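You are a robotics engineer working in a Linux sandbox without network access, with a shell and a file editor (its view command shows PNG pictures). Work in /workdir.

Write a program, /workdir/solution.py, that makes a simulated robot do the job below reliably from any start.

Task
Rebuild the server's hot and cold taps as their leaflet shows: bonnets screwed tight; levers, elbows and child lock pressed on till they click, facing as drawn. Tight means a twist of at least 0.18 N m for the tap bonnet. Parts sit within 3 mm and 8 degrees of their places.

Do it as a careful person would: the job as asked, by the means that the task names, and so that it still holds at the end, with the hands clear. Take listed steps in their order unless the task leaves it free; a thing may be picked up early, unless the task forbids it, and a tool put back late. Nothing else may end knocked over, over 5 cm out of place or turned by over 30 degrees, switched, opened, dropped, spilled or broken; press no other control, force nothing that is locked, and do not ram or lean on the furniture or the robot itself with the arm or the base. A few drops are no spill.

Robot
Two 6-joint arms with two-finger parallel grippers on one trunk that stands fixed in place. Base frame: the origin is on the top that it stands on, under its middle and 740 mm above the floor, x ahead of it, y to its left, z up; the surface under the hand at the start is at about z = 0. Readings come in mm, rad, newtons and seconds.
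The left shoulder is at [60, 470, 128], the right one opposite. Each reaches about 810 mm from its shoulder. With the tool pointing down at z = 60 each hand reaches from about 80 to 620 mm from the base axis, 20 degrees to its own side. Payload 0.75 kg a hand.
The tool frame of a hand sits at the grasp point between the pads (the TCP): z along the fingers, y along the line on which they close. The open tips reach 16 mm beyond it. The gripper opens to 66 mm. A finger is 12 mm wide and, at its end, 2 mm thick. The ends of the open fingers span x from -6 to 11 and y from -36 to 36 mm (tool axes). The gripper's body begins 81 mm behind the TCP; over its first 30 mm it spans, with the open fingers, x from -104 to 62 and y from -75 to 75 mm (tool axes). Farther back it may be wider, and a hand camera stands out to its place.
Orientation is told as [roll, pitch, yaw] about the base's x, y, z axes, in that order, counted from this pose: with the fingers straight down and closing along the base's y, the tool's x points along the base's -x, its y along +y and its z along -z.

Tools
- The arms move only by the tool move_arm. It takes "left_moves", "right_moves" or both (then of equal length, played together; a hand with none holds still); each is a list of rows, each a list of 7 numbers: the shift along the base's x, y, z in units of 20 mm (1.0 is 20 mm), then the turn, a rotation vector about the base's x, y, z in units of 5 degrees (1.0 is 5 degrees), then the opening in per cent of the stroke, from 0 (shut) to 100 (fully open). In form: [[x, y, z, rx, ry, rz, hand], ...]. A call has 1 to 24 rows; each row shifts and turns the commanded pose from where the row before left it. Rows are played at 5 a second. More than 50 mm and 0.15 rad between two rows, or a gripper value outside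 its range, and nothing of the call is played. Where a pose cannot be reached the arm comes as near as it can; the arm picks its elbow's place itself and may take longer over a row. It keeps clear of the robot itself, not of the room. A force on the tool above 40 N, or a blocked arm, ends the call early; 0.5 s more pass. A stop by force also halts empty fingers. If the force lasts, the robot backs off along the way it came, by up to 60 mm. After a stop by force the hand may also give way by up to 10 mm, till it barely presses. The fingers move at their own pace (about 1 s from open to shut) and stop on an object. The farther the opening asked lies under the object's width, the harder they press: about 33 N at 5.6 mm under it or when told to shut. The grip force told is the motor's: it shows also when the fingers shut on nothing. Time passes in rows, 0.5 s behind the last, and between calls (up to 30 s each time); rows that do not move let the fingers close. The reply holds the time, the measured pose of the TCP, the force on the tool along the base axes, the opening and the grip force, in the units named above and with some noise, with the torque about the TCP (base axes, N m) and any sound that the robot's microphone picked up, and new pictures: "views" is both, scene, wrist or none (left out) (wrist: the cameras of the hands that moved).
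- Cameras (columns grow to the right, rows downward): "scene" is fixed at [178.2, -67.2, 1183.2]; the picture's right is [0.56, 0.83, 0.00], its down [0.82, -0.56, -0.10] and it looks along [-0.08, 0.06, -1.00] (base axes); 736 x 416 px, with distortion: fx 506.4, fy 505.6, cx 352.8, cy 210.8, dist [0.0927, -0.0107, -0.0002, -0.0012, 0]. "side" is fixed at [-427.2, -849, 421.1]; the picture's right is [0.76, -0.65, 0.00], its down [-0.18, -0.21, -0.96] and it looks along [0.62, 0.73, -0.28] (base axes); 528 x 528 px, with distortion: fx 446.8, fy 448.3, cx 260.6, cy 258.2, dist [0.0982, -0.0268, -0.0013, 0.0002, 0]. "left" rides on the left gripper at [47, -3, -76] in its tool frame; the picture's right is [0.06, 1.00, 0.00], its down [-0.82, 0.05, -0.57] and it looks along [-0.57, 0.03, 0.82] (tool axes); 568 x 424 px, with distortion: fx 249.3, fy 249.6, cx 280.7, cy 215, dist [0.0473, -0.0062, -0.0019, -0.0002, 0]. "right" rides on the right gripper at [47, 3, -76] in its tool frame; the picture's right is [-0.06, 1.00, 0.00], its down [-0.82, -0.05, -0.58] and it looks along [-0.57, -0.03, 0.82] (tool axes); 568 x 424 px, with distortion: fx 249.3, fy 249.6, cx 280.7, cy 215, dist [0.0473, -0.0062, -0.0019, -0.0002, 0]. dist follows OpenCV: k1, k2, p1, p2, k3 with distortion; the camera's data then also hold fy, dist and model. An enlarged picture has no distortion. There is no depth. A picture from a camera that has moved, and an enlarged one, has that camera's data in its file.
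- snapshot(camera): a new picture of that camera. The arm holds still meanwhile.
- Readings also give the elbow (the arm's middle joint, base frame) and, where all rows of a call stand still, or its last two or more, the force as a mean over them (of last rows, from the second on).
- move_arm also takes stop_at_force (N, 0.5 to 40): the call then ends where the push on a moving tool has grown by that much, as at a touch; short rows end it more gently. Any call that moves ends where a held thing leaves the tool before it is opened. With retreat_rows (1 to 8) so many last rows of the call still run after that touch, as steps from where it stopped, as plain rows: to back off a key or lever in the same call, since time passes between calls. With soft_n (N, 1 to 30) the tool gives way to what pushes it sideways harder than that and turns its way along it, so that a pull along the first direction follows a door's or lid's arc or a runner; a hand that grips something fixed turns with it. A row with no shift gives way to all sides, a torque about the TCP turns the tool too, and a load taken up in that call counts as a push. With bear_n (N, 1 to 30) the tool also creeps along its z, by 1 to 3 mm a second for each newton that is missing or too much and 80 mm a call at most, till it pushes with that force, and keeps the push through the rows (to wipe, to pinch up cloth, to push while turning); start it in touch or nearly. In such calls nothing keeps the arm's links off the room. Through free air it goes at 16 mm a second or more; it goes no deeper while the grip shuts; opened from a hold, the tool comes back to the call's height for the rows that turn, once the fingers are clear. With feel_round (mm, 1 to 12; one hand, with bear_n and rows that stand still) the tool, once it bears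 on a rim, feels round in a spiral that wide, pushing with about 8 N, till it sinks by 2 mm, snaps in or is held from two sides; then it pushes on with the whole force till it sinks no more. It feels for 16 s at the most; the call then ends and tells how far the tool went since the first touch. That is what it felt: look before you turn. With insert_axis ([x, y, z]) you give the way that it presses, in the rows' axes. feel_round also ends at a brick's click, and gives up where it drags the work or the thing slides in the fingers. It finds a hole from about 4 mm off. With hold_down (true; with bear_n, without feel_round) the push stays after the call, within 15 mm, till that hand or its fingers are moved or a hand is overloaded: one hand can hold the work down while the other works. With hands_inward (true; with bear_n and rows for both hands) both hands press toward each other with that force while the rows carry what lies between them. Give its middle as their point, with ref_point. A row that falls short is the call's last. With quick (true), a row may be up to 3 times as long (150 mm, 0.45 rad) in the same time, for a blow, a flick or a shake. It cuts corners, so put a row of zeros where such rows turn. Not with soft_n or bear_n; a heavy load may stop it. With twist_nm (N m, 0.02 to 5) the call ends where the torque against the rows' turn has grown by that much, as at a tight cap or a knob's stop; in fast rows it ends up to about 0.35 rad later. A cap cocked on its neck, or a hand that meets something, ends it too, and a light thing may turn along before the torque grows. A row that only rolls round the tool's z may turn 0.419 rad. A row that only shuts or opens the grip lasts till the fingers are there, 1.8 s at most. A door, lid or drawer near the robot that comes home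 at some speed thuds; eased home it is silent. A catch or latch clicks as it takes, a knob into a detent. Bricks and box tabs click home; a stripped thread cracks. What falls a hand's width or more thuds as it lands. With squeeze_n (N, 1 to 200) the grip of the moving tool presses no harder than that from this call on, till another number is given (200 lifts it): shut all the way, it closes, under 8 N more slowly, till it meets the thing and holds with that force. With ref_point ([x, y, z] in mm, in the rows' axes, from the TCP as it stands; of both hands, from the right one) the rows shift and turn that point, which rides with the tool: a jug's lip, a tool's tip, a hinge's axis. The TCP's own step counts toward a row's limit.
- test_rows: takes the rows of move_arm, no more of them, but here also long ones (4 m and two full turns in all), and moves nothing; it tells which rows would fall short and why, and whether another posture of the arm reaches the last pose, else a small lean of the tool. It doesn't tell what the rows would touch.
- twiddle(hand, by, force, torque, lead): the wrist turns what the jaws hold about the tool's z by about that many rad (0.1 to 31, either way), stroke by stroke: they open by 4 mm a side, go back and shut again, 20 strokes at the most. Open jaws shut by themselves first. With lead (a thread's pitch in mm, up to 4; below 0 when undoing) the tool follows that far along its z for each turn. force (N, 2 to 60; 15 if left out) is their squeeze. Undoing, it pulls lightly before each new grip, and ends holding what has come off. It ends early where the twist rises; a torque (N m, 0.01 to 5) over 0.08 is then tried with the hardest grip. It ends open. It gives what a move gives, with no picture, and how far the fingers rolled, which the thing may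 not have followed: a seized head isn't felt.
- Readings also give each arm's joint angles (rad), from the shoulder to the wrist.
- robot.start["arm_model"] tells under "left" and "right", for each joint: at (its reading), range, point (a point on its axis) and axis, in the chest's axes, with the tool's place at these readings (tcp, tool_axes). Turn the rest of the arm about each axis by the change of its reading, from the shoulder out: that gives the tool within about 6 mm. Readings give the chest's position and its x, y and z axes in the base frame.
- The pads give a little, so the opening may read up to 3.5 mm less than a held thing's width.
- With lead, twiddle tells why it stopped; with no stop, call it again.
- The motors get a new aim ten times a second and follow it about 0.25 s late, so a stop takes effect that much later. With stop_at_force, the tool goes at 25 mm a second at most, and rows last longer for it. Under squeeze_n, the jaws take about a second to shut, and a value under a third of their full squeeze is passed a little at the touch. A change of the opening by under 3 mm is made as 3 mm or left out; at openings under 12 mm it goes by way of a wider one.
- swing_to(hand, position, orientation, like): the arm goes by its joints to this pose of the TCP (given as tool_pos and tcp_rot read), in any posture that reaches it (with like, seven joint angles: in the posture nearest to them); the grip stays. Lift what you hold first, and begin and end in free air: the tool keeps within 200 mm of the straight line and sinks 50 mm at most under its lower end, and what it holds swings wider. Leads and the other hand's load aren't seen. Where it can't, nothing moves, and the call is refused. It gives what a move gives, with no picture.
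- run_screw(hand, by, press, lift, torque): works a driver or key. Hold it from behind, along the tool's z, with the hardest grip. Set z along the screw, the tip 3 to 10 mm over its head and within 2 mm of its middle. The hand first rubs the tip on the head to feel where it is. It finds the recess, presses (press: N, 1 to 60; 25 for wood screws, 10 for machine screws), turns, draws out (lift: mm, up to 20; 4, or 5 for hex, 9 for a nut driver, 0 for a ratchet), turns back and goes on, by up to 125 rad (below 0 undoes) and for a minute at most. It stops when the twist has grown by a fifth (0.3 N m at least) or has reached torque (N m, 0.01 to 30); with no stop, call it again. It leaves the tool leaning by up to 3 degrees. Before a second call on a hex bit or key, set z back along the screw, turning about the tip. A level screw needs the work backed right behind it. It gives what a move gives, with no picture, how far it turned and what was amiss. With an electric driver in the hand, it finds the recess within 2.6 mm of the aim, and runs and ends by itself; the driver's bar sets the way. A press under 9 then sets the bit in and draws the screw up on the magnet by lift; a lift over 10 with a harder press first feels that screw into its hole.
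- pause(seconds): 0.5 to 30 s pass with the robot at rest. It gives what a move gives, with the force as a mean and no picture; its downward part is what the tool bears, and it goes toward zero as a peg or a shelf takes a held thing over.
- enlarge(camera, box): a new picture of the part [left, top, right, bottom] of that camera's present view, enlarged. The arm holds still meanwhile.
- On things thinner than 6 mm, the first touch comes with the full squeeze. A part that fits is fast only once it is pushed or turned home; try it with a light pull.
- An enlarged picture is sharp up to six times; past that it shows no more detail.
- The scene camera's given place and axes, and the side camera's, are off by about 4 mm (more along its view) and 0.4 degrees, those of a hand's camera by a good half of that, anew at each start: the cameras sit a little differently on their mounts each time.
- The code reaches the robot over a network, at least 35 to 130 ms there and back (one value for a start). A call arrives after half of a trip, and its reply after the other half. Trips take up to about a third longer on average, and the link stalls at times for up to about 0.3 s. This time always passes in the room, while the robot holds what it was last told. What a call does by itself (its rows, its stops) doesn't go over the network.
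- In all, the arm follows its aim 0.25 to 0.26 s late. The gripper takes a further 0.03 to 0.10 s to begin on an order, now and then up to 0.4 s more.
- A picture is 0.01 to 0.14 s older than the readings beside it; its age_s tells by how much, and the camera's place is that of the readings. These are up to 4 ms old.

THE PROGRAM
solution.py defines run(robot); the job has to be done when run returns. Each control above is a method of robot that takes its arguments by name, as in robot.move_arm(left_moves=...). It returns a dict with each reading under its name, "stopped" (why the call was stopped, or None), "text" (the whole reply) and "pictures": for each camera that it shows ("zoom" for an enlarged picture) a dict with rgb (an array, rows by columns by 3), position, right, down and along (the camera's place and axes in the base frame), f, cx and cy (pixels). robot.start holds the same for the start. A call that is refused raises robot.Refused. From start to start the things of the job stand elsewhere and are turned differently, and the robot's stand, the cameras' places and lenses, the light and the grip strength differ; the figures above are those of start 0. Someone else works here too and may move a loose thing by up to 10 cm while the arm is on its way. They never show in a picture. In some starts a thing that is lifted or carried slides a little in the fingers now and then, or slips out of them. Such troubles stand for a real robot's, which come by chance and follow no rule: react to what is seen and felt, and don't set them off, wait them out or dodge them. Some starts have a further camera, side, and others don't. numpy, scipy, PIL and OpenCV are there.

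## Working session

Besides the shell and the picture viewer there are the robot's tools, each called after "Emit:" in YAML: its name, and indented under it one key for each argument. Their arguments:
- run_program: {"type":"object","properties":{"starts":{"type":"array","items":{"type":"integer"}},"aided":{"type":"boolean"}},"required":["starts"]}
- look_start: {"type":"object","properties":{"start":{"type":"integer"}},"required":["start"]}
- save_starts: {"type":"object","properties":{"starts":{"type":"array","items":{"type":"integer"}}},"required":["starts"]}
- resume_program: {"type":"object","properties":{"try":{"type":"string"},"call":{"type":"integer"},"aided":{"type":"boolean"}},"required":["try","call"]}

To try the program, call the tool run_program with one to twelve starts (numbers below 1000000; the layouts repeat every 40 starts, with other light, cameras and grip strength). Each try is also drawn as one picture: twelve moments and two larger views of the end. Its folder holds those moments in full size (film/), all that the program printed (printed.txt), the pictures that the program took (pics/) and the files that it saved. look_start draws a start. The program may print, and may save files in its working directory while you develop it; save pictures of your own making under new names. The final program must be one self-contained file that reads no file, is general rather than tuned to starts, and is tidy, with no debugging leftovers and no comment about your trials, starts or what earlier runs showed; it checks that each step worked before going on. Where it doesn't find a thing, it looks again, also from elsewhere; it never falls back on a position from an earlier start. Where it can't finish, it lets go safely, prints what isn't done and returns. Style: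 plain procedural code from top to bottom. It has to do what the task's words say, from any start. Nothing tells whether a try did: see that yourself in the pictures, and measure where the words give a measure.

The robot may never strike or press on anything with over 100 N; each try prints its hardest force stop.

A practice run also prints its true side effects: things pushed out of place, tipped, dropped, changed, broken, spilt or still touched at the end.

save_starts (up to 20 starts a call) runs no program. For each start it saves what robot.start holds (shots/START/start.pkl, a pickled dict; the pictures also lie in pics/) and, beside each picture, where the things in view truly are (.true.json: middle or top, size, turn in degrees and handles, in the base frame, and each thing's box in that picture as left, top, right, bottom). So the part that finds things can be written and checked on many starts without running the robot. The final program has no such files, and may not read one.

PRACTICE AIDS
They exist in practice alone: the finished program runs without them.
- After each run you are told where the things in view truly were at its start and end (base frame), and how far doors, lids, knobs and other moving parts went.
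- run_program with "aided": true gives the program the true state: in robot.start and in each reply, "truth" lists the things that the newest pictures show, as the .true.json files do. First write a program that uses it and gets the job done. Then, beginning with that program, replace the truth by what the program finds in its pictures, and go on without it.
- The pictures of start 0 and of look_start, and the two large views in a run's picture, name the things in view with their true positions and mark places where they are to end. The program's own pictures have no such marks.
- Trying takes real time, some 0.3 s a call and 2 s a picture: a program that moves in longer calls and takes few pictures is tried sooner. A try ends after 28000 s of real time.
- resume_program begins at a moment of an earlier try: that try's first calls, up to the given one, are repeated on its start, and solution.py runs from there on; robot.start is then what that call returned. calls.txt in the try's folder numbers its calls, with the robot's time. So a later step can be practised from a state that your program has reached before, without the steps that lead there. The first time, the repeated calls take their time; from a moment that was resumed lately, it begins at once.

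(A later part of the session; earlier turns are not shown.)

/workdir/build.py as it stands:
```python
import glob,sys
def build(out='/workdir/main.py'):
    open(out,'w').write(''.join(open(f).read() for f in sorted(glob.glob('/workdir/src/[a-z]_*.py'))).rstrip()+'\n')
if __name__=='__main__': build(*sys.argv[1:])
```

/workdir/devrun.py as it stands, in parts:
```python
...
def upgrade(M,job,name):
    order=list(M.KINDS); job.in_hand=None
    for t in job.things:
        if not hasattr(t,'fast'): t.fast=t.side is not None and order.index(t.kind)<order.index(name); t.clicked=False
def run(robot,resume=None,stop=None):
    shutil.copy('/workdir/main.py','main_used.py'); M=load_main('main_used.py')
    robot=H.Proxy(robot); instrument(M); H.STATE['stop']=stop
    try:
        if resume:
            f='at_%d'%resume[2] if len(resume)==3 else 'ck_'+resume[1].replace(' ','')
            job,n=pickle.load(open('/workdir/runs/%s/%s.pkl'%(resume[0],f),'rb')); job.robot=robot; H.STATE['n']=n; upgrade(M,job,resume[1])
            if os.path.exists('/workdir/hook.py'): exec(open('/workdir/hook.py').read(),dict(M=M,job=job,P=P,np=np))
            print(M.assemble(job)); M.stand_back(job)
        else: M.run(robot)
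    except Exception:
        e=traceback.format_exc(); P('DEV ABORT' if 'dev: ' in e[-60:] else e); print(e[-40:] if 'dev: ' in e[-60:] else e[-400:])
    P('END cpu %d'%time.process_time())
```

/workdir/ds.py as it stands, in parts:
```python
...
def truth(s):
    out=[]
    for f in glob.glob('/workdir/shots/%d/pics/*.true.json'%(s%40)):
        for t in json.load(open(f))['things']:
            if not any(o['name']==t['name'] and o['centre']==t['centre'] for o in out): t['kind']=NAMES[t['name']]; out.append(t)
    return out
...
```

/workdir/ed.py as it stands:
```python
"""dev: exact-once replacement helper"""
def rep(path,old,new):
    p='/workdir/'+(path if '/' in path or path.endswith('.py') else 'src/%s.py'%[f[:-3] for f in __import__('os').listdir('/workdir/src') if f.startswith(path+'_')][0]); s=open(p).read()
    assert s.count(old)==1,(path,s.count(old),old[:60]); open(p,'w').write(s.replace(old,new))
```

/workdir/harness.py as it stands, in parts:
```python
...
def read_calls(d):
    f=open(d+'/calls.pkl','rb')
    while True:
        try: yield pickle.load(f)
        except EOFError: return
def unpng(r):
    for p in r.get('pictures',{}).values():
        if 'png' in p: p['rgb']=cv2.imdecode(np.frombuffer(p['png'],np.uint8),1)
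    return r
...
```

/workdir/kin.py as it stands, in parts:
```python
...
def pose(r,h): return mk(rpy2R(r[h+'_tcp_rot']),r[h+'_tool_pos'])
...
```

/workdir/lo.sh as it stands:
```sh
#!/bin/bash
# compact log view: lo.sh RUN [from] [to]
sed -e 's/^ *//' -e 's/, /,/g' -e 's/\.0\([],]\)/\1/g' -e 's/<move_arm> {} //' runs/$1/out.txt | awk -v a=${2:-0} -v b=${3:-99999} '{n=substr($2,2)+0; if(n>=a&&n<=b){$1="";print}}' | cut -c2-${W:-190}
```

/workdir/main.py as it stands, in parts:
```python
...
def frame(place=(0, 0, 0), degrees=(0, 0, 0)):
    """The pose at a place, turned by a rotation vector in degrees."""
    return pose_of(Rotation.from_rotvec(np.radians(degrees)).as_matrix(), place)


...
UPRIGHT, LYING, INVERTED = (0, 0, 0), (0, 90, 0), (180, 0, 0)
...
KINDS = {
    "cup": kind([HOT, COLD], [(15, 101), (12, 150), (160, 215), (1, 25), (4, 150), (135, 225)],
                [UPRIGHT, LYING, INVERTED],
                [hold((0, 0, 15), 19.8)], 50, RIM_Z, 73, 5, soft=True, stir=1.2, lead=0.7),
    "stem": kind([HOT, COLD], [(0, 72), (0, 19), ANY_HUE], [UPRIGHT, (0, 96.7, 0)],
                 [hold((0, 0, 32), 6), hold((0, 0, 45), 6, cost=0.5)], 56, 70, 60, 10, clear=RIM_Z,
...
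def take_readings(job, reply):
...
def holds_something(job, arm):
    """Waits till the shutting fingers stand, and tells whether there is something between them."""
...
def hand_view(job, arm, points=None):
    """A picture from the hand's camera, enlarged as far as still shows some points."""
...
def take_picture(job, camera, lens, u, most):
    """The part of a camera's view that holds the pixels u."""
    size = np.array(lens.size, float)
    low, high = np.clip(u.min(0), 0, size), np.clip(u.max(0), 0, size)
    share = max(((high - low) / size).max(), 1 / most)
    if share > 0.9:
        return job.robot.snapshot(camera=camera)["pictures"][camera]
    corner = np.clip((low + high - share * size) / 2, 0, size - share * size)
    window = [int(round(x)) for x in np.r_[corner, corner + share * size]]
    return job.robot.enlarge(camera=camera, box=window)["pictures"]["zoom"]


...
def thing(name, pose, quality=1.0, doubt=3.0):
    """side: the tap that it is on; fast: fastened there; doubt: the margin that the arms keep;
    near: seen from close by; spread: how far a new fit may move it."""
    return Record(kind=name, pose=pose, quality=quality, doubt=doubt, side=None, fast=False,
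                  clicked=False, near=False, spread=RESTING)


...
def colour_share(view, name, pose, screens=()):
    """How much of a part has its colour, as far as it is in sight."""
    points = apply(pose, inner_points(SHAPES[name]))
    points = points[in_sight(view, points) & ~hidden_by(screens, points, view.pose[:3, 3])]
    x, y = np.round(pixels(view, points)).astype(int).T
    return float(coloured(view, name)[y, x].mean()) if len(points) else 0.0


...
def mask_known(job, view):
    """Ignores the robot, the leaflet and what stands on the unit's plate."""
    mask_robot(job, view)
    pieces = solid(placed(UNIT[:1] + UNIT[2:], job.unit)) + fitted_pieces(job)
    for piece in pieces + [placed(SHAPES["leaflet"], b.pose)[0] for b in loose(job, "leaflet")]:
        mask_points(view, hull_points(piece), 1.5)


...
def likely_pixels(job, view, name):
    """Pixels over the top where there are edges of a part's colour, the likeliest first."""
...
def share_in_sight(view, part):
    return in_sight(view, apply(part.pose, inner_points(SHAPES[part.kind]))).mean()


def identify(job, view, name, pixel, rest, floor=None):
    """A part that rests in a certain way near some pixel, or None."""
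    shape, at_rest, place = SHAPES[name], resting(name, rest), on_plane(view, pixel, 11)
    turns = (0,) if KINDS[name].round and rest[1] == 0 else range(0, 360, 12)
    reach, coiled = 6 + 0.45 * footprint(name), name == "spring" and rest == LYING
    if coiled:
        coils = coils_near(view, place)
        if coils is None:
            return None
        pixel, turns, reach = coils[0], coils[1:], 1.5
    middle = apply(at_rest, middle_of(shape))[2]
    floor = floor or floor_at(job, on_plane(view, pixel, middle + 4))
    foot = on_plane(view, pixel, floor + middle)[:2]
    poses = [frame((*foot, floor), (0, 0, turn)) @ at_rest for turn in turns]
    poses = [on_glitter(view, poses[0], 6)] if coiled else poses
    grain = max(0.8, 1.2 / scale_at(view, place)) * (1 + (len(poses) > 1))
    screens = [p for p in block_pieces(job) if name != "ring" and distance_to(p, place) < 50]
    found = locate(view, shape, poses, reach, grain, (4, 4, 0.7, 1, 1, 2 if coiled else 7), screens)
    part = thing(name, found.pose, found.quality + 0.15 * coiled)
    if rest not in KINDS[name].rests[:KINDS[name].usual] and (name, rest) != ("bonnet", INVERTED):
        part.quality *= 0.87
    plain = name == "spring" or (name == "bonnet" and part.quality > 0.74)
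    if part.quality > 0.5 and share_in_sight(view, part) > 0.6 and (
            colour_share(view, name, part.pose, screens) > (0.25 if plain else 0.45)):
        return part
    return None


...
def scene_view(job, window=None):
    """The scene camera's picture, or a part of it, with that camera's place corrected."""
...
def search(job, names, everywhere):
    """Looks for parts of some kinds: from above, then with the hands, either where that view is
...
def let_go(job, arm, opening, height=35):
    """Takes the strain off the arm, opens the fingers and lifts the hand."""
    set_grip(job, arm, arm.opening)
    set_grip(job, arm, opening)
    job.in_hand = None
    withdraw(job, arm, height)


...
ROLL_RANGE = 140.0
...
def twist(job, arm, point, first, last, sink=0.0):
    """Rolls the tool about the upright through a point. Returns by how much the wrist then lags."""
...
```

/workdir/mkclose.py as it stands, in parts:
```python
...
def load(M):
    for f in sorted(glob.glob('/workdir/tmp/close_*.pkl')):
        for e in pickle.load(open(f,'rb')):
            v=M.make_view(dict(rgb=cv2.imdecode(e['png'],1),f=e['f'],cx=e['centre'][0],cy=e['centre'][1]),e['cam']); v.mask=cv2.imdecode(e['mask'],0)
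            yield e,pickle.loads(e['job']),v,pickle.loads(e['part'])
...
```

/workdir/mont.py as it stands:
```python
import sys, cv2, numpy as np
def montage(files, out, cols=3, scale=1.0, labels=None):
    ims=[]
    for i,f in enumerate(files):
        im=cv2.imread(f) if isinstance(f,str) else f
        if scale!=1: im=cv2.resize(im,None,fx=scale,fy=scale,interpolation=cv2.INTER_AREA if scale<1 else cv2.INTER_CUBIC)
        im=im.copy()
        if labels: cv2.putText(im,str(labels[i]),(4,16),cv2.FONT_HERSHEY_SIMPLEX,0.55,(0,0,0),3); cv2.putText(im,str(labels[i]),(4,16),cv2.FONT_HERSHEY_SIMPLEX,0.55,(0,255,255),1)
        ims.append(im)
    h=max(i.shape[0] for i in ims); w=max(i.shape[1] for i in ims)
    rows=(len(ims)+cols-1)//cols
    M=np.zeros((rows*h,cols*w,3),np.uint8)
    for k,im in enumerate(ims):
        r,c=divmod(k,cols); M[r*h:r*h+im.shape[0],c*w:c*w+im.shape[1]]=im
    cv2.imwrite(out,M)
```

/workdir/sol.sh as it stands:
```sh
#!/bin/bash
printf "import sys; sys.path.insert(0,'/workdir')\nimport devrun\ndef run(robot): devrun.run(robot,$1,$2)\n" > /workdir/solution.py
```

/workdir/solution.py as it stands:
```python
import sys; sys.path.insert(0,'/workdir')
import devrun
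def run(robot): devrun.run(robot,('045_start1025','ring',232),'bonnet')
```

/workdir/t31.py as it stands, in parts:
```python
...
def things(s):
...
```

```bash
cd /workdir && W=170 ./lo.sh 049_start1025
```

```text
#236 STRAYS ring
#242 INSPECT ring 1 False q1.00 col0.00 [-0,0,-0] tilt0 turn0 us q0.84 [-0.3,0.8,0.2] pic1 TRUE [295,-8] z[62,96] yaw-65 tilt36
#245 INSPECT ring -1 True q0.78 col1.00 [1.1,0,10.7] tilt35 turn0 us q0.80 [-0.5,0.6,0.3] pic2 TRUE [295,-8] z[62,96] yaw-65 tilt36
#245 STEP ring cpu 6
#251 down on ring right h12.7 roll-63 True us q0.83 [-0.6,0.9,0.2]
#254 light grip w36.8 f5.3
#262 INSPECT ring -1 True q0.75 col0.97 [0,-0.9,-1] tilt0 turn0 us q0.84 [-0.4,0.5,0.6] pic3 TRUE [292,-9] z[66,71] yaw-60 tilt0
#267 closer ring[288,358,20] q0.83 -> ['ring[286,361,21] q0.93n'] pic4
#267 == ring[286,361,21] q0.93n side 1 left cost 3.4 1.0 sort [0,0,0] q [-0.4,-0.1,2.4,0,0.8,0.1]
#270 look True q0.78 col0.93 d [-0.4,0.4,-0.4] pic5
#272 look True q0.74 col0.96 d [-0.2,-0,-0] pic6
#276 grip w4.5 f11.1 miss [0.9,1.2]
#279 held q0.82 w4.5 d [-1,0.1,0.1] [1,0,-1] pic7
#282 held q0.76 w4.5 d [-0.1,-0.1,0.4] [0,0,0] pic8
#284 held q0.73 w4.5 d [0.1,0.1,-0.4] [0,0,0] pic9
#286 held q0.71 w4.5 d [0,-0,-0.1] [0,0,0] pic10
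#291 ring at [0.2,0,0.4] lean 5 w4.5 us q0.73 [-0.2,-0.3,-0.2]
#297 INSPECT ring 1 True q0.76 col0.97 [0.2,0.4,-1.5] tilt1 turn0 us q0.77 [-0.2,-0.3,0.6] pic11 TRUE [292,89] z[66,71] yaw-106 tilt0
#297 STEP bonnet cpu 10
#297 ASSEMBLED None
#299 END cpu 10
```

```bash
cd /workdir && for r in "045_start1029 245 262" "045_start1034 395 432" "045_start1036 478 495"; do set -- $r; echo == $1; W=165 ./lo.sh $1 $2 $3; done; ls runs/045_start10{29,34,36}/*.pkl
```

```text
== 045_start1029
#246 INSPECT ring -1 True q0.72 col0.97 [-0.8,0.4,-0.9] tilt0 turn0 us q0.80 [-0.5,0.4,1.5] pic59 TRUE [191,-58] z[66,71] yaw-60 tilt0
#246 STEP bonnet cpu 83
#248 closer bonnet[357,-106,11] q0.89 -> ['bonnet[341,-11,11] q0.88','bonnet[357,-104,12] q1.03n'] pic60
#248 == bonnet[357,-104,12] q1.03n side -1 right cost 0.1 0.1 sort [0,0,0] q [0.9,0.5,1.5,-0,1.1,0.1]
#250 look True q0.85 col0.86 d [0.2,-0.2,0.5] pic61
#252 look True q0.81 col0.35 d [-0.5,-0.2,0.1] pic62
#255 grip w36.5 f10.0 miss [0.2,0.9]
#257 stopped in row 5 (right hand): the held thing left the tool [cmd=meas]
#258 NOT HELD q0.10 w21.7 d [0,-0,0] [0,0,0] pic63 TRUE [352,-105] z[12,35] yaw-102 tilt0
#258 PUT BACK bonnet
#262 MOVE FAILED
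== 045_start1034
#404 twist 95..90 lag 0.012 w36.0 [0.08,-0.02,0.03] [0.7,-0.8,0.2]
#413 twist 50..45 lag 0.020 w36.0 [-0.33,0.49,0.29] [0,-1.7,0.1]
#414 twist 45..43 lag 0.026 w36.0 [-0.38,0.43,0.36] [-0,-1.7,0.1]
#415 twist 43..42 lag 0.034 w36.0 [-0.39,0.38,0.45] [0,-1.7,0.1]
#416 twist 42..40 lag 0.032 w36.0 [0.12,-0.13,0.46] [-0.1,-1.4,0.1]
#417 twist 40..39 lag 0.033 w36.0 [-0.36,0.04,0.41] [-0.5,-0.6,0.1]
#418 twist 39..37 lag 0.030 w36.0 [-0.25,0.26,0.49] [-0.6,-0.4,0.1]
#419 twist 37..36 lag 0.034 w36.0 [-0.04,0.04,0.46] [-0.7,-0.2,0.1]
#420 twist 36..34 lag 0.022 w36.0 [0.27,-0.08,0.36] [-0.3,-0.2,0.4]
#421 twist 34..33 lag 0.027 w35.6 [-0.24,-0.04,0.36] [-0.4,0,0.5]
#422 twist 33..31 lag 0.020 w35.6 [-0.24,0.33,0.3] [-0.4,0.3,0.4]
#423 twist 31..30 lag 0.013 w35.6 [0.16,0.04,0.23] [-0.3,0.3,0.5]
#424 twist 30..25 lag 0.042 w35.3 [0.21,-0.23,0.56] [-0.5,0.7,0.2]
#428 INSPECT bonnet 1 True q0.82 col0.81 [0.2,0.4,-0.4] tilt0 turn0 us q0.81 [-0.2,0,-0.2] pic83 TRUE [292,-12] z[71,94] yaw-165 tilt0
#428 SCREWED True
#430 closer bonnet[476,-52,11] q0.87 -> [] pic84
== 045_start1036
#478 held q0.64 w35.4 d [0,-0,-0.1] [0,0,0] pic77
#480 held q0.64 w35.4 d [0,-0,-0.1] [0,0,0] pic78
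#484 lowered True us q0.77 [-0,-0.1,0.3] from [0,0.3,-1.2] to [0.5,-0,1] dF [1,-4,10] w35.4 lean 2
#490 INSPECT bonnet 1 False q1.18 col0.22 [0.5,-0.2,8.4] tilt0 turn-14 us q0.82 [0.1,-0.6,0.3] pic79 TRUE [292,-8] z[71,94] yaw-114 tilt0
runs/045_start1029/at_258.pkl
runs/045_start1029/at_410.pkl
runs/045_start1029/at_412.pkl
runs/045_start1029/at_414.pkl
runs/045_start1029/calls.pkl
runs/045_start1029/ck_bonnet.pkl
runs/045_start1029/ck_cup.pkl
runs/045_start1029/ck_ring.pkl
runs/045_start1029/ck_spring.pkl
runs/045_start1029/ck_stem.pkl
runs/045_start1029/held.pkl
runs/045_start1029/view_258.pkl
runs/045_start1029/view_410.pkl
runs/045_start1029/view_412.pkl
runs/045_start1029/view_414.pkl
runs/045_start1034/at_430.pkl
runs/045_start1034/at_451.pkl
runs/045_start1034/calls.pkl
runs/045_start1034/ck_bonnet.pkl
runs/045_start1034/ck_cup.pkl
runs/045_start1034/ck_ring.pkl
runs/045_start1034/ck_spring.pkl
runs/045_start1034/ck_stem.pkl
runs/045_start1034/held.pkl
runs/045_start1034/view_430.pkl
runs/045_start1034/view_451.pkl
runs/045_start1036/at_484.pkl
runs/045_start1036/at_490.pkl
runs/045_start1036/at_518.pkl
runs/045_start1036/at_520.pkl
runs/045_start1036/at_522.pkl
runs/045_start1036/calls.pkl
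runs/045_start1036/ck_bonnet.pkl
runs/045_start1036/ck_cup.pkl
runs/045_start1036/ck_ring.pkl
runs/045_start1036/ck_spring.pkl
runs/045_start1036/ck_stem.pkl
runs/045_start1036/held.pkl
runs/045_start1036/view_490.pkl
runs/045_start1036/view_518.pkl
runs/045_start1036/view_520.pkl
runs/045_start1036/view_522.pkl
```

```bash
cd /workdir && cat > tmp/e.py <<'EOF'
from ed import rep
rep('k','''            roll, lag = ROLL_RANGE, 0.0
            while not tight and roll > -ROLL_RANGE:
                step = 5 if lag < 0.015 else 1.5
                lag = twist(job, arm, point, roll, roll - step)
                roll, tight = roll - step, lag > 0.04
''','''            roll, lags = ROLL_RANGE, [0.0]
            while not tight and roll > -ROLL_RANGE:
                step = 5 if lags[-1] < 0.015 else 1.5
                lags.append(twist(job, arm, point, roll, roll - step))
                roll, tight = roll - step, lags[-1] > 0.04 or min(lags[-5:]) > 0.025
''')
EOF
./py tmp/e.py && python build.py
cat > hook.py <<'EOF'
arm=job.arms[1]
M.take_readings(job,job.robot.start)
P(M.holds_something(job,arm))
job.dropped.add('bonnet'); M.let_go(job,arm,46); job.things.append(M.thing('bonnet',M.frame((357,-104,0))))
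EOF
./sol.sh "('045_start1029','bonnet',258)" "'elbow'"
```

```text
(no output)
```

Emit:
resume_program:
  try: "runs/045_start1029"
  call: 258
  aided: true

```text
start 1029: the program ran to its end; ended at 1153 s after 462 calls; force stops 0; side effects: none; picture: runs/050_start1029/film.png
truly, at the start (base frame, mm): valve cup middle [297.0, 280.0, 10.0], turned -84.0 degrees; valve stem middle [277.0, -129.0, 26.0], turned -148.0 degrees; valve spring middle [358.0, 146.0, 8.0], turned 99.0 degrees; sealing ring middle [226.0, 289.0, 21.0], turned -93.0 degrees; valve cup middle [191.0, -406.0, 10.0], turned -167.0 degrees; valve stem middle [277.0, -172.0, 26.0], turned -105.0 degrees; valve spring middle [206.0, -171.0, 8.0], turned -81.0 degrees; sealing ring middle [264.0, -334.0, 21.0], turned -106.0 degrees; tap bonnet middle [337.0, -10.0, 12.0], turned 58.0 degrees; red tap lever middle [130.0, -265.0, 13.0], turned 120.0 degrees; inlet elbow middle [14.0, 250.0, 8.0], turned 124.0 degrees; tap bonnet middle [353.0, -105.0, 12.0], turned -102.0 degrees; blue tap lever middle [27.0, 96.0, 10.0], turned -173.0 degrees; inlet elbow middle [50.0, -66.0, 8.0], turned 176.0 degrees; child lock button middle [-89.0, -215.0, 7.0], turned -162.0 degrees; tap leaflet middle [502.0, -67.0, 133.0], turned -86.0 degrees
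truly, at the end (base frame, mm): valve cup middle [191.0, 38.0, 60.0], turned -113.0 degrees; valve stem middle [192.0, 38.0, 82.0], turned -152.0 degrees; valve spring middle [191.0, 38.0, 81.0], turned 77.0 degrees; sealing ring middle [192.0, 39.0, 69.0], turned -107.0 degrees; valve cup middle [192.0, -58.0, 60.0], turned -139.0 degrees; valve stem middle [192.0, -58.0, 82.0], turned -89.0 degrees; valve spring middle [192.0, -59.0, 81.0], turned -68.0 degrees; sealing ring middle [191.0, -58.0, 69.0], turned -60.0 degrees; tap bonnet middle [192.0, 38.0, 83.0], turned 13.0 degrees; red tap lever middle [130.0, -265.0, 13.0], turned 120.0 degrees; inlet elbow middle [14.0, 250.0, 8.0], turned 124.0 degrees; tap bonnet middle [192.0, -58.0, 83.0], turned -113.0 degrees; blue tap lever middle [27.0, 96.0, 10.0], turned -173.0 degrees; inlet elbow middle [50.0, -66.0, 8.0], turned 176.0 degrees; child lock button middle [-89.0, -215.0, 7.0], turned -162.0 degrees; tap parts block middle [277.0, -287.0, 10.0], turned -106.0 degrees
None
```

```bash
cd /workdir && W=170 ./lo.sh 050_start1029 | grep -v twist
```

```text
#260 False
#264 STEP bonnet cpu 0
#267 closer bonnet[341,-11,11] q0.88 -> ['bonnet[357,-104,11] q1.00','bonnet[342,-9,12] q1.04n'] pic1
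#267 == bonnet[342,-9,12] q1.04n side 1 right cost 0.1 0.1 sort [0,0,0] q [1,0.8,1,-0,1.3,-0]
#270 look True q0.80 col0.93 d [-0.1,0.5,1.1] pic2
#272 look True q0.78 col0.92 d [-0.4,-0.9,-0.3] pic3
#274 grip w36.5 f9.9 miss [0.3,0.2]
#277 held q0.71 w36.5 d [-0.5,0.3,-0.5] [0,0,0] pic4
#280 held q0.71 w36.5 d [0,-0.3,0.4] [1,0,0] pic5
#282 held q0.68 w36.5 d [0,-0,-0] [0,0,0] pic6
#284 held q0.69 w36.5 d [0,0,0] [0,0,0] pic7
#286 lowered True us q0.80 [-0.2,0.9,0.8] from [0.1,0.2,-0.5] to [0.2,0.5,-0.4] dF [-1,5,5] w36.5 lean 1
#292 INSPECT bonnet 1 True q0.80 col1.00 [0.4,-0,5.5] tilt1 turn0 us q0.85 [-0.4,0.6,1] pic8
#301 down on bonnet left h16.0 roll140 True us q0.81 [-0.7,-1.5,0.5]
#310 INSPECT bonnet 1 True q0.75 col0.92 [-0.3,0.2,4.6] tilt0 turn0 us q0.76 [0.2,-0.6,0.9] pic9
#316 down on bonnet left h15.1 roll140 True us q0.81 [-0.4,-1.4,0.5]
#326 INSPECT bonnet 1 True q0.76 col0.92 [-0.2,0.1,3.1] tilt0 turn0 us q0.77 [0.2,-0.3,1.1] pic10
#332 down on bonnet left h13.6 roll140 True us q0.82 [-0.5,-1.2,0.5]
#341 INSPECT bonnet 1 True q0.76 col0.94 [-0.2,0.1,1.5] tilt0 turn0 us q0.78 [0.3,-0.6,0.8] pic11
#348 down on bonnet left h12.0 roll140 True us q0.82 [-0.5,-1.6,0.3]
#357 INSPECT bonnet 1 True q0.74 col0.80 [-0.1,-0.1,0.5] tilt0 turn0 us q0.80 [-0.3,-0.3,0.8] pic12
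#365 down on bonnet left h11.0 roll140 True us q0.82 [-0.6,-1.5,0.6]
#409 INSPECT bonnet 1 True q0.75 col0.75 [-0.2,0,-0.1] tilt0 turn0 us q0.81 [-0.2,-0.4,0.7] pic13
#409 SCREWED True
#416 closer bonnet[357,-104,11] q1.00 -> [] pic14
#416 STRAYS bonnet
#422 INSPECT bonnet -1 False q1.00 col0.34 [0,0,0] tilt0 turn0 us q0.80 [-0.3,0.7,1.1] pic15
#441 SEARCHED ['bonnet'] missing [] ['bonnet[389,-162,11] q0.91 up-1.0']
#445 closer bonnet[389,-162,11] q0.91 up-1.0 -> ['bonnet[391,-160,12] q1.02 up-1.0n'] pic16
#445 == bonnet[391,-160,12] q1.02 up-1.0n side None left cost 19.1 3.6 sort [0,128,0] q [-1.2,1,0.8,0.9,0.8,-1.2]
#448 look True q0.70 col0.47 d [-0.6,-0.6,-1.2] pic17
#450 look True q0.58 col0.14 d [-2,0.9,0.5] pic18
#454 grip w35.7 f10.1 miss [1.2,3.5]
#457 held q0.72 w35.7 d [0.5,-0.3,-0.9] [0,-1,0] pic19
#460 held q0.56 w35.7 d [-0.1,0.1,-0] [0,2,0] pic20
#468 put down [51,-180,19] TRUE [32,-192] z[-8,44] yaw-90 tilt90
#475 closer bonnet[40,-180,19] q1.00 up0.0 -> [] pic21
#475 STRAYS bonnet
#484 INSPECT bonnet -1 False q1.00 col0.33 [0,0,0] tilt0 turn0 us q0.88 [0.3,-1.7,0.5] pic22 TRUE [192,38] z[71,94] yaw13 tilt0
#572 SEARCHED ['bonnet'] missing [] ['bonnet[37,-193,19] q0.73 up-0.0n']
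#572 == bonnet[37,-193,19] q0.73 up-0.0n side None right cost 8.6 3.5 sort [0,45,0] q [2.1,0.3,2.2,-0.7,1.3,2.5]
#575 look True q0.76 col0.38 d [0.1,-0.3,-1.5] pic23
#577 look True q0.69 col0.37 d [0.4,0.2,-0.4] pic24
#580 grip w35.7 f9.8 miss [0.3,0]
#583 held q0.68 w35.3 d [-0.2,0,0.3] [0,-1,0] pic25
#586 held q0.73 w35.3 d [0,-0.1,-0.3] [0,-1,0] pic26
#591 put down [40,-180,0] TRUE [35,-180] z[0,23] yaw-75 tilt0
#594 closer bonnet[40,-180,11] q1.00 -> ['bonnet[41,-181,11] q0.70n'] pic27
#594 == bonnet[41,-181,11] q0.70n side -1 right cost 0.1 0.1 sort [0,0,0] q [1.6,0,2.3,-0,0.8,0.1]
#597 look True q0.85 col0.89 d [-0.5,-0.1,0.2] pic28
#599 look True q0.80 col0.91 d [0.2,-0.1,-0.1] pic29
#602 grip w35.7 f9.9 miss [0.3,0.1]
#605 held q0.81 w35.3 d [-0.1,0.2,-0] [-1,0,0] pic30
#608 held q0.76 w35.3 d [0.5,-0,-0.7] [0,1,0] pic31
#610 held q0.71 w35.3 d [-0.1,0,0.1] [0,0,0] pic32
#612 held q0.71 w35.3 d [0.1,-0,-0.1] [0,0,0] pic33
#614 lowered True us q0.85 [-0.6,0.3,0.6] from [-0.1,0.2,0.5] to [0.4,-0,0.6] dF [0,0,4] w35.7 lean 0
#620 INSPECT bonnet -1 True q0.81 col1.00 [0.2,-0.2,5.8] tilt0 turn0 us q0.83 [-0.3,0.3,1] pic34 TRUE [192,-58] z[77,100] yaw-90 tilt0
#627 down on bonnet right h16.3 roll140 True us q0.82 [0,0.6,0.5]
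#636 INSPECT bonnet -1 True q0.82 col1.00 [-0.1,-0.1,4.6] tilt0 turn0 us q0.86 [-0.6,0.4,0.8] pic35 TRUE [192,-58] z[76,99] yaw-9 tilt0
#642 down on bonnet right h15.1 roll140 True us q0.81 [-0.2,0.6,0.6]
#651 INSPECT bonnet -1 True q0.83 col1.00 [-0.1,-0.3,3.2] tilt0 turn0 us q0.86 [-0.8,0.4,0.9] pic36 TRUE [192,-58] z[74,97] yaw73 tilt0
#657 down on bonnet right h13.7 roll140 True us q0.81 [-0.2,0.6,0.6]
#667 INSPECT bonnet -1 True q0.82 col0.99 [-0.2,-0.4,1.8] tilt0 turn0 us q0.86 [-0.6,0.4,1.1] pic37 TRUE [192,-58] z[72,96] yaw155 tilt0
#674 down on bonnet right h12.3 roll140 True us q0.80 [-0.2,0.6,0.6]
#683 INSPECT bonnet -1 True q0.83 col0.99 [-0.1,-0.2,0.5] tilt0 turn0 us q0.86 [-0.5,0.5,1.1] pic38 TRUE [192,-58] z[71,95] yaw-54 tilt0
#694 down on bonnet right h11.0 roll140 True us q0.82 [0,0.7,0.5]
#718 INSPECT bonnet -1 True q0.81 col1.00 [0.2,0.1,-0.3] tilt0 turn0 us q0.79 [-0.1,0.4,0.8] pic39 TRUE [192,-58] z[71,94] yaw-113 tilt0
#718 SCREWED True
#718 STEP elbow cpu 100
#718 ASSEMBLED None
#720 END cpu 100
```

```bash
cd /workdir && cat sf.py; python sf.py 050_start1029 21,23,24,17,18,20 3 0.8
```

```text
import sys,cv2
from mont import montage
d=sys.argv[1]; d=d if '/' in d else 'runs/'+d
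ks=[int(k) for k in sys.argv[2].split(',')]
montage([cv2.imread(f'{d}/fits/{k:03d}.jpg') for k in ks],'tmp/a.png',int(sys.argv[3]) if len(sys.argv)>3 else 3,float(sys.argv[4]) if len(sys.argv)>4 else 1,ks)
```

View /workdir/tmp/a.png

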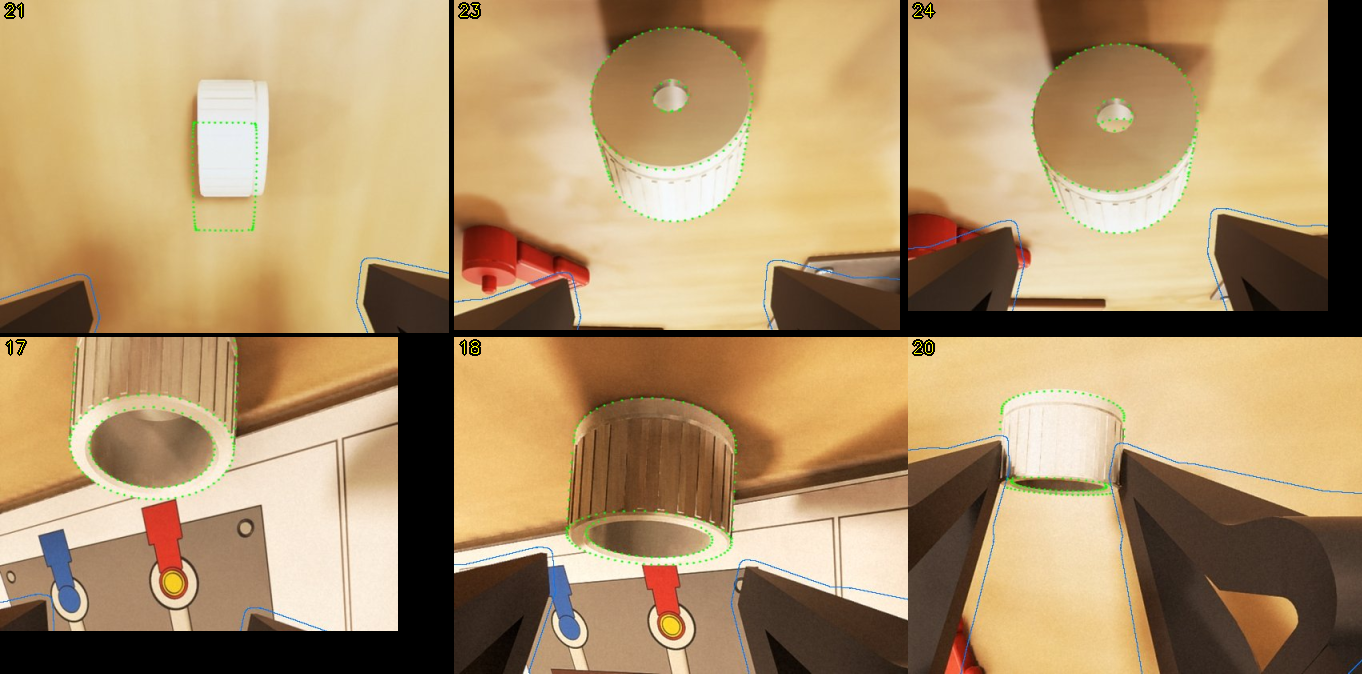

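```bash
cd /workdir && cat src/c_vision.py && cat > gv.py <<'EOF'
"""dev: the hand view of call n of a run, for a job state"""
import sys,pickle,glob,re,harness as H,main as M,devrun
def job_of(path,name='cup'):
    job,n=pickle.load(open('/workdir/runs/'+path+'.pkl','rb'))[:2]; devrun.upgrade(M,job,name); return job
def first_call(run):
    l=open('/workdir/runs/%s/solution.py'%run).read(); m=re.search(r"\('(\w+)','([\w ]+)'(?:,(\d+))?\)",l)
    if not m: return 0
    return int(m.group(3)) if m.group(3) else pickle.load(open('/workdir/runs/%s/ck_%s.pkl'%(m.group(1),m.group(2).replace(' ','')),'rb'))[1]
def view_of(job,run,n):
    for i,(name,kw,r) in enumerate(H.read_calls('/workdir/runs/'+run),first_call(run)):
        if isinstance(r,str): continue
        if name not in('enlarge','snapshot'): M.take_readings(job,r)
        if r.get('truth'): H.STATE['truth']=r['truth']
        if i==n:
            r=H.unpng(r)
            class R:
                def snapshot(s,**k): return dict(pictures={kw['camera']:list(r['pictures'].values())[0]})
            job.robot=R()
            if kw['camera']=='scene': return M.scene_view(job)
            return M.hand_view(job,job.arms[kw['camera']=='right'])
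EOF
cat > t80.py <<'EOF'
from gv import *
import numpy as np
job=job_of('045_start1029/at_258','bonnet'); v=view_of(job,'050_start1029',475); M.mask_known(job,v)
px=M.likely_pixels(job,v,'bonnet'); print(px)
loc=M.locate
def l2(*a,**k):
    f=loc(*a,**k); print('  loc q%.2f n%d'%(f.quality,f.count),f.pose[:3,3].round(1),f.pose[:3,2].round(2),'col %.2f'%M.colour_share(v,'bonnet',f.pose)); return f
M.locate=l2
for p in px[:4]:
    print(p); M.identify(job,v,'bonnet',p,M.LYING)
print(H.truth('bonnet'))
EOF
./py t80.py
```

```text
# ---------------------------------------------------------------------------------- pictures

def camera_pose(picture):
    u, _, v = np.linalg.svd(np.array([picture["right"], picture["down"], picture["along"]]).T)
    return pose_of(u @ v, picture["position"])


def shrunk(picture, f):
    """A picture with no longer a focal length than f: its edges are crisper, its grain is less."""
    share = min(f / picture["f"], 1.0)
    rgb = cv2.resize(picture["rgb"], None, fx=share, fy=share, interpolation=cv2.INTER_AREA)
    centre = {key: (picture[key] + 0.5) * share - 0.5 for key in ("cx", "cy")}
    return {**picture, **centre, "rgb": rgb, "f": picture["f"] * share}


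def make_view(picture, pose=None):
    """An undistorted picture in Lab colours, with its camera and a mask of what to ignore."""
    rgb, f = picture["rgb"], picture["f"]
    centre = np.array([picture["cx"], picture["cy"]])
    mask = np.zeros(rgb.shape[:2], np.uint8)
    if "dist" in picture:
        given = np.array([[f, 0, centre[0]], [0, picture.get("fy", f), centre[1]], [0, 0, 1]])
        square = np.array([[f, 0, centre[0]], [0, f, centre[1]], [0, 0, 1]])
        x, y = cv2.initUndistortRectifyMap(given, np.array(picture["dist"], float), None, square,
                                           rgb.shape[1::-1], cv2.CV_32FC1)
        rgb = cv2.remap(rgb, x, y, cv2.INTER_LINEAR, None, cv2.BORDER_REPLICATE)
        mask = cv2.remap(mask, x, y, cv2.INTER_NEAREST, None, cv2.BORDER_CONSTANT, 1)
    smooth = cv2.GaussianBlur(rgb.astype(np.float32) / 255, (0, 0), 0.8)
    return Record(rgb=rgb, lab=cv2.cvtColor(smooth, cv2.COLOR_RGB2Lab), f=f, centre=centre,
                  pose=camera_pose(picture) if pose is None else pose, size=rgb.shape[1::-1],
                  mask=mask, responses={})


def pixels(view, points):
    p = apply(inv(view.pose), points)
    return p[..., :2] / np.maximum(p[..., 2:], 1.0) * view.f + view.centre


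def on_plane(view, pixel, height):
    """Where the ray through a pixel meets a level plane."""
    ray = view.pose[:3, :3] @ np.r_[(np.asarray(pixel) - view.centre) / view.f, 1]
    return view.pose[:3, 3] + ray * (height - view.pose[2, 3]) / min(ray[2], -1e-3)


def in_sight(view, points):
    u = pixels(view, points)
    seen = (u > 3).all(1) & (u < np.array(view.size) - 4).all(1)
    seen[seen] = view.mask[u[seen, 1].astype(int), u[seen, 0].astype(int)] == 0
    return seen


def mask_out(view, points, margin):
    """Ignores the convex hull of some points, widened by a margin in pixels."""
    hull = cv2.convexHull(np.clip(pixels(view, points), -9000, 9000).astype(np.int32))
    cv2.fillConvexPoly(view.mask, hull, 1)
    cv2.polylines(view.mask, [hull], True, 1, 2 * int(np.ceil(margin)) + 1)


def outline(view, shape, pose, step, screens=()):
    """The visible edge points of a shape and their directions, in the shape's frame."""
    eye = apply(inv(pose), view.pose[:3, 3])
    points, directions = (np.vstack(x) for x in zip(*(edges_of(p, eye, step) for p in shape)))
    seen = in_sight(view, apply(pose, points))
    seen[seen] = ~hidden_by(shape + placed(screens, inv(pose)), points[seen], eye)
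    return points[seen], directions[seen]


def pixel_normals(view, pose, points, directions):
    u = pixels(view, apply(pose, points))
    t = unit(pixels(view, apply(pose, points + 0.05 * directions)) - u)
    return u, np.c_[-t[:, 1], t[:, 0]]


def nearest_edges(view, u, normals, width):
    """For each pixel the offset along its normal to the likeliest edge, and a weight."""
    pitch = max(0.5, width / 5)
    offsets = np.arange(-16, 17) * pitch
    image = view.lab if pitch < 1.3 else cv2.GaussianBlur(view.lab, (0, 0), 0.6 * pitch)
    profile = 0
    for aside in (-1.5, 0, 1.5):
        start = u + aside * np.c_[normals[:, 1], -normals[:, 0]]
        at = (start[:, None] + offsets[:, None] * normals[:, None]).astype(np.float32)
        profile += cv2.remap(image, at, None, cv2.INTER_LINEAR, None, cv2.BORDER_REPLICATE) / 3
    slope = norm(profile[:, 2:] - profile[:, :-2], axis=2) / (2 * min(pitch, 1.3))
    before, here, after, offsets = slope[:, :-2], slope[:, 1:-1], slope[:, 2:], offsets[2:-2]
    score = (here >= before) * (here >= after) * np.minimum(here, 12)
    score = score * np.exp(-0.5 * (offsets / (1.5 * width)) ** 2)
    best = np.arange(len(u)), score.argmax(1)
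    a, b, c = before[best], here[best], after[best]
    fine = np.clip(0.5 * (a - c) / np.minimum(a - 2 * b + c, -1e-6), -0.5, 0.5)
    return offsets[best[1]] + pitch * fine, (score[best] > 0) * b ** 2 / (b ** 2 + 1.5 ** 2)


def fit(view, shape, pose, about, spread, start=None, widths=(6, 4, 2.5, 1.5, 1, 1), step=1.0,
        screens=()):
    """Moves a shape from its expected pose till its outline lies on the picture's edges.

    The spread (3 x mm, 3 x degrees) tells how well that pose is known, along and round the axes
    of the frame `about`. The quality is the share of the outline that found an edge.
    """
    local = inv(about) @ pose
    shape = placed(shape, local)
    now = about if start is None else start @ inv(local)
    prior = np.diag(np.r_[spread[:3], np.radians(spread[3:])] ** -2.0)
    for i, width in enumerate(widths):
        if i % 2 == 0 or i == len(widths) - 1:
            points, directions = outline(view, shape, now, step, screens)
        if len(points) < 8:
            return Record(pose=pose, quality=0.0, count=0, covariance=inv(prior))
        u, normals = pixel_normals(view, now, points, directions)
        offset, weight = nearest_edges(view, u, normals, width)
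        seen_from = inv(view.pose) @ now
        p = apply(seen_from, points)
        pull = np.c_[normals, -np.sum(normals * p[:, :2], 1) / p[:, 2]] * view.f / p[:, 2:]
        pull = pull @ seen_from[:3, :3]
        jacobian = np.c_[pull, np.cross(points, pull)]
        so_far, x = six_of(inv(about) @ now), np.zeros(6)
        for scale in (width, width, width / 2, width / 2, width / 2):
            w = weight / (1 + ((offset - jacobian @ x) / scale) ** 2) ** 2 / (2 * width ** 2)
            information = jacobian.T @ (jacobian * w[:, None]) + prior
            x = np.linalg.solve(information, jacobian.T @ (w * offset) - prior @ so_far)
        now = now @ motion(x)
    quality = float(np.mean(weight * np.exp(-0.5 * (offset - jacobian @ x) ** 2)))
    return Record(pose=now @ local, quality=quality, count=len(points),
                  covariance=inv(information))


def edge_responses(view, shrink):
    """How much each pixel of the shrunk picture looks like an edge, for eight directions."""
    if shrink not in view.responses:
        image = cv2.resize(view.lab, None, fx=1 / shrink, fy=1 / shrink,
                           interpolation=cv2.INTER_AREA)
        gx, gy = cv2.Sobel(image, -1, 1, 0) / 8, cv2.Sobel(image, -1, 0, 1) / 8
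        xx, xy, yy = (gx * gx).sum(2), (gx * gy).sum(2), (gy * gy).sum(2)
        layers = []
        for a in np.arange(8) * np.pi / 8:
            c, s = float(np.cos(a)), float(np.sin(a))
            energy = np.maximum(c * c * xx + 2 * c * s * xy + s * s * yy, 0)
            r = (energy / (xx + yy + 1e-6)) ** 4 * energy / (energy + 9)
            layers.append(cv2.GaussianBlur(r, (0, 0), 0.9) - 0.7 * cv2.GaussianBlur(r, (0, 0), 5))
        view.responses[shrink] = np.array(layers)
    return view.responses[shrink]


def best_shift(view, shape, pose, reach, shrink, step, screens=()):
    """Slides an outline over the picture by up to `reach` pixels: best score and its shift."""
    points, directions = outline(view, shape, pose, step, screens)
    if len(points) < 8:
        return 0.0, np.zeros(2)
    u, normals = pixel_normals(view, pose, points, directions)
    n = int(reach / shrink) + 1
    padded = np.pad(edge_responses(view, shrink), ((0, 0), (n, n + 1), (n, n + 1)))
    layer = np.round(np.arctan2(normals[:, 1], normals[:, 0]) / np.pi * 8).astype(int) % 8
    corner = np.round((u + 0.5) / shrink - 0.5).astype(int)
    score = sum(padded[k, y:y + 2 * n + 1, x:x + 2 * n + 1] for k, (x, y) in zip(layer, corner))
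    y, x = np.unravel_index(score.argmax(), score.shape)
    return float(score.max()) / (len(points) + 10), shrink * np.array([x - n, y - n], float)


def swung(view, pose, point, shift):
    """A pose turned about the camera so that a point of it moves by some pixels."""
    eye = view.pose[:3, 3]
    ray = view.pose[:3, :3] @ np.r_[(pixels(view, point) + shift - view.centre) / view.f, 1]
    turn = np.degrees(np.cross(unit(point - eye), unit(ray)))
    return swing(eye, turn) @ pose


def slid(view, pose, point, shift):
    """A pose shifted level so that a point of it moves by some pixels."""
    return frame(on_plane(view, pixels(view, point) + shift, point[2]) - point) @ pose



def scale_at(view, point):
    """Pixels to the mm."""
    return view.f / max(apply(inv(view.pose), point)[2], 30.0)


def locate(view, shape, poses, reach, grain, spread, screens=(), keep=2):
    """The best fit of a shape within some reach of any of some poses; grain is the search's step."""
    centre, trials = middle_of(shape), []
    for pose in poses:
        middle = apply(pose, centre)
        scale = scale_at(view, middle)
        shrink = int(np.clip(round(grain * scale), 1, 6))
        score, shift = best_shift(view, shape, pose, reach * scale, shrink, 1.5 * grain, screens)
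        trials.append((score, slid(view, pose, middle, shift), shrink))
    trials.sort(key=lambda trial: -trial[0])
    fits = [fit(view, shape, pose, frame(apply(pose, centre)), spread, None,
                np.maximum(shrink * np.array([2, 1.5, 1, 0.6, 0, 0]), 1), grain, screens)
            for _, pose, shrink in trials[:keep]]
    return max(fits, key=lambda found: found.quality)
[array([298, 132])]
[298 132]
  loc q0.56 n97 [  49.3 -192.8   18.8] [-1. -0.  0.] col 1.00
[{'name': 'tap bonnet', 'centre': [192.0, 38.0, 83.0], 'size': [37.0, 37.0, 23.0], 'yaw': 13.0, 'tilt': 0, 'foot_top_z': [71.0, 94.0]}, {'name': 'tap bonnet', 'centre': [32.0, -192.0, 18.0], 'size': [37.0, 37.0, 23.0], 'yaw': -90.0, 'tilt': 90, 'foot_top_z': [-8.0, 44.0]}]
```

```bash
cd /workdir && cat > tmp/e.py <<'EOF'
from ed import rep
rep('g','''    if rest not in KINDS[name].rests[:KINDS[name].usual] and (name, rest) != ("bonnet", INVERTED):
        part.quality *= 0.87
    plain = name == "spring" or (name == "bonnet" and part.quality > 0.74)
    if part.quality > 0.5 and share_in_sight(view, part) > 0.6 and (
            colour_share(view, name, part.pose, screens) > (0.25 if plain else 0.45)):
        return part
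    return None
''','''    mirrors = name == "spring" or (name == "bonnet" and part.quality > 0.74)
    if part.quality < 0.5 or share_in_sight(view, part) < 0.6 or (
            colour_share(view, name, part.pose, screens) < (0.25 if mirrors else 0.45)):
        return None
    if rest not in KINDS[name].rests[:KINDS[name].usual] and (name, rest) != ("bonnet", INVERTED):
        part.quality *= 0.87
    return part
''')
rep('c','''

def slid(view, pose, point, shift):''','''

def slid(view, pose, point, shift):''')
s=open('/workdir/src/c_vision.py').read().replace('\n\n\n\ndef scale_at','\n\n\ndef scale_at'); open('/workdir/src/c_vision.py','w').write(s)
EOF
./py tmp/e.py && python build.py
W=200 ./lo.sh 045_start1034 429 520 | head -20
cat > hook.py <<'EOF'
M.take_readings(job,job.robot.start)
job.things.append(M.thing('bonnet',M.frame((476,-52,0))))
for t in job.things:
    if t.side: t.fast=True
EOF
./sol.sh "('045_start1034','bonnet',430)" "'elbow'"
```

```text
#430 closer bonnet[476,-52,11] q0.87 -> [] pic84
#434 INSPECT bonnet -1 False q1.00 col0.17 [0,-0,0] tilt0 turn0 us q0.81 [0.1,-0.1,0.7] pic85 TRUE [292,-12] z[71,94] yaw-165 tilt0
#451 closer bonnet[476,-52,11] q0.50 -> [] pic86
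#460 SEARCHED ['bonnet'] missing [] ['bonnet[356,-167,23] q0.86 up0.1n']
#460 == bonnet[356,-167,23] q0.86 up0.1n side None right cost 12.3 0.3 sort [0,-90,0] q [0.8,0.4,1.8,0,1,-0.8]
#462 look False q0.31 col0.00 d [0,0,0] pic87
#463 MOVE FAILED
#465 closer bonnet[356,-167,23] q0.86 up0.1 -> [] pic88
#471 INSPECT bonnet -1 False q1.00 col0.02 [0,-0,0] tilt0 turn0 us q0.89 [0.3,-1.1,1.3] pic89 TRUE [292,-12] z[71,94] yaw-165 tilt0
#489 closer bonnet[476,-52,11] q0.50 -> [] pic90
#504 SEARCHED ['bonnet'] missing [] ['bonnet[270,-22,23] q0.89 up0.0n','bonnet[271,37,23] q0.86 up0.0n']
#504 == bonnet[270,-22,23] q0.89 up0.0n side None right cost 13.7 1.4 sort [0,-105,0] q [1.2,0.5,1.5,-0.3,1.1,1.4]
#508 look False q0.16 col0.11 d [0,0,0] pic91
#509 MOVE FAILED
#511 closer bonnet[270,-22,23] q0.89 up0.0 -> ['bonnet[271,37,23] q0.86 up0.0n'] pic92
#511 == bonnet[271,37,23] q0.86 up0.0n side None right cost 15.8 2.1 sort [0,105,0] q [1.3,0.7,1.2,-0.3,1.2,-1.7]
#514 look False q0.24 col0.44 d [0,0,0] pic93
#515 MOVE FAILED
#517 closer bonnet[271,37,23] q0.86 up0.0 -> [] pic94
```

Emit:
resume_program:
  try: "runs/045_start1034"
  call: 430
  aided: true

```text
start 1034: the program ran to its end; ended at 872 s after 131 calls; force stops 0; side effects: none; picture: runs/051_start1034/film.png
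truly, at the start (base frame, mm): valve cup middle [170.0, 39.0, 10.0], turned 102.0 degrees; valve stem middle [125.0, -44.0, 26.0], turned 81.0 degrees; valve spring middle [323.0, -58.0, 12.0], turned -79.0 degrees; sealing ring middle [384.0, 187.0, 21.0], turned -64.0 degrees; valve cup middle [241.0, -88.0, 10.0], turned 119.0 degrees; valve stem middle [196.0, -477.0, 26.0], turned 148.0 degrees; valve spring middle [415.0, -45.0, 8.0], turned -34.0 degrees; sealing ring middle [329.0, -330.0, 21.0], turned -99.0 degrees; tap bonnet middle [209.0, 187.0, 12.0], turned -104.0 degrees; red tap lever middle [441.0, -165.0, 13.0], turned 56.0 degrees; inlet elbow middle [161.0, -90.0, 8.0], turned 147.0 degrees; tap bonnet middle [470.0, -47.0, 12.0], turned 78.0 degrees; blue tap lever middle [379.0, 271.0, 10.0], turned -99.0 degrees; inlet elbow middle [337.0, -458.0, 8.0], turned 103.0 degrees; child lock button middle [175.0, -266.0, 7.0], turned 155.0 degrees; tap parts block middle [405.0, 143.0, 10.0], turned -64.0 degrees
truly, at the end (base frame, mm): valve cup middle [292.0, -108.0, 60.0], turned 81.0 degrees; valve stem middle [292.0, -13.0, 82.0], turned 72.0 degrees; valve spring middle [291.0, -108.0, 81.0], turned -99.0 degrees; sealing ring middle [292.0, -12.0, 69.0], turned -63.0 degrees; valve cup middle [292.0, -12.0, 60.0], turned 101.0 degrees; valve stem middle [291.0, -108.0, 82.0], turned -157.0 degrees; valve spring middle [291.0, -12.0, 81.0], turned -8.0 degrees; sealing ring middle [292.0, -108.0, 69.0], turned -67.0 degrees; tap bonnet middle [292.0, -12.0, 83.0], turned -165.0 degrees; red tap lever middle [441.0, -165.0, 13.0], turned 56.0 degrees; inlet elbow middle [161.0, -90.0, 8.0], turned 147.0 degrees; tap bonnet middle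 [292.0, -108.0, 83.0], turned 93.0 degrees; blue tap lever middle [379.0, 271.0, 10.0], turned -99.0 degrees; inlet elbow middle [337.0, -458.0, 8.0], turned 103.0 degrees; child lock button middle [175.0, -266.0, 7.0], turned 155.0 degrees; tap parts block middle [336.0, -283.0, 10.0], turned -99.0 degrees
None
```

```bash
cd /workdir && W=170 ./lo.sh 051_start1034 | grep -v "twist\|down on\|held q0.[6-9]"
```

```text
#430 STEP bonnet cpu 1
#433 closer bonnet[476,-52,11] q1.00 -> ['bonnet[476,-52,11] q0.70n'] pic1
#433 == bonnet[476,-52,11] q0.70n side -1 right cost 0.3 0.2 sort [0,-8,0] q [0.8,0.9,0.9,-0,1.3,0]
#436 look True q0.83 col0.72 d [-0.6,0.1,-0.6] pic2
#438 look True q0.76 col0.62 d [-0.1,0.1,-0.2] pic3
#445 grip w36.7 f7.9 miss [0.2,1.9]
#458 lowered True us q0.73 [-0,0.1,0] from [0.2,0.1,0.2] to [-0.4,-0.5,1.6] dF [4,7,4] w36.7 lean 8
#464 INSPECT bonnet -1 True q0.80 col0.89 [0.4,-0.2,5.8] tilt1 turn0 us q0.86 [-0.3,0.2,0.7] pic8 TRUE [292,-108] z[77,100] yaw93 tilt0
#478 INSPECT bonnet -1 True q0.81 col0.92 [-0.2,0.2,4.6] tilt0 turn0 us q0.84 [0,0.4,0] pic9 TRUE [292,-108] z[75,99] yaw173 tilt0
#495 INSPECT bonnet -1 True q0.82 col0.91 [0.1,-0.2,3] tilt0 turn0 us q0.85 [-0.2,0.5,0.5] pic10 TRUE [292,-108] z[74,97] yaw-106 tilt0
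#514 INSPECT bonnet -1 True q0.81 col0.92 [-0.1,-0.2,1.6] tilt0 turn0 us q0.82 [0,0.2,0.1] pic11 TRUE [292,-108] z[72,96] yaw-25 tilt0
#529 INSPECT bonnet -1 True q0.83 col0.90 [0.1,0.3,0.4] tilt0 turn0 us q0.85 [-0.1,0.5,0.3] pic12 TRUE [292,-108] z[71,95] yaw158 tilt0
#559 INSPECT bonnet -1 True q0.79 col0.91 [0.5,0.1,-0.4] tilt1 turn0 us q0.81 [-0.1,0.5,0.5] pic13 TRUE [292,-108] z[71,94] yaw93 tilt0
#559 SCREWED True
#559 STEP elbow cpu 7
#559 ASSEMBLED None
#561 END cpu 7
```

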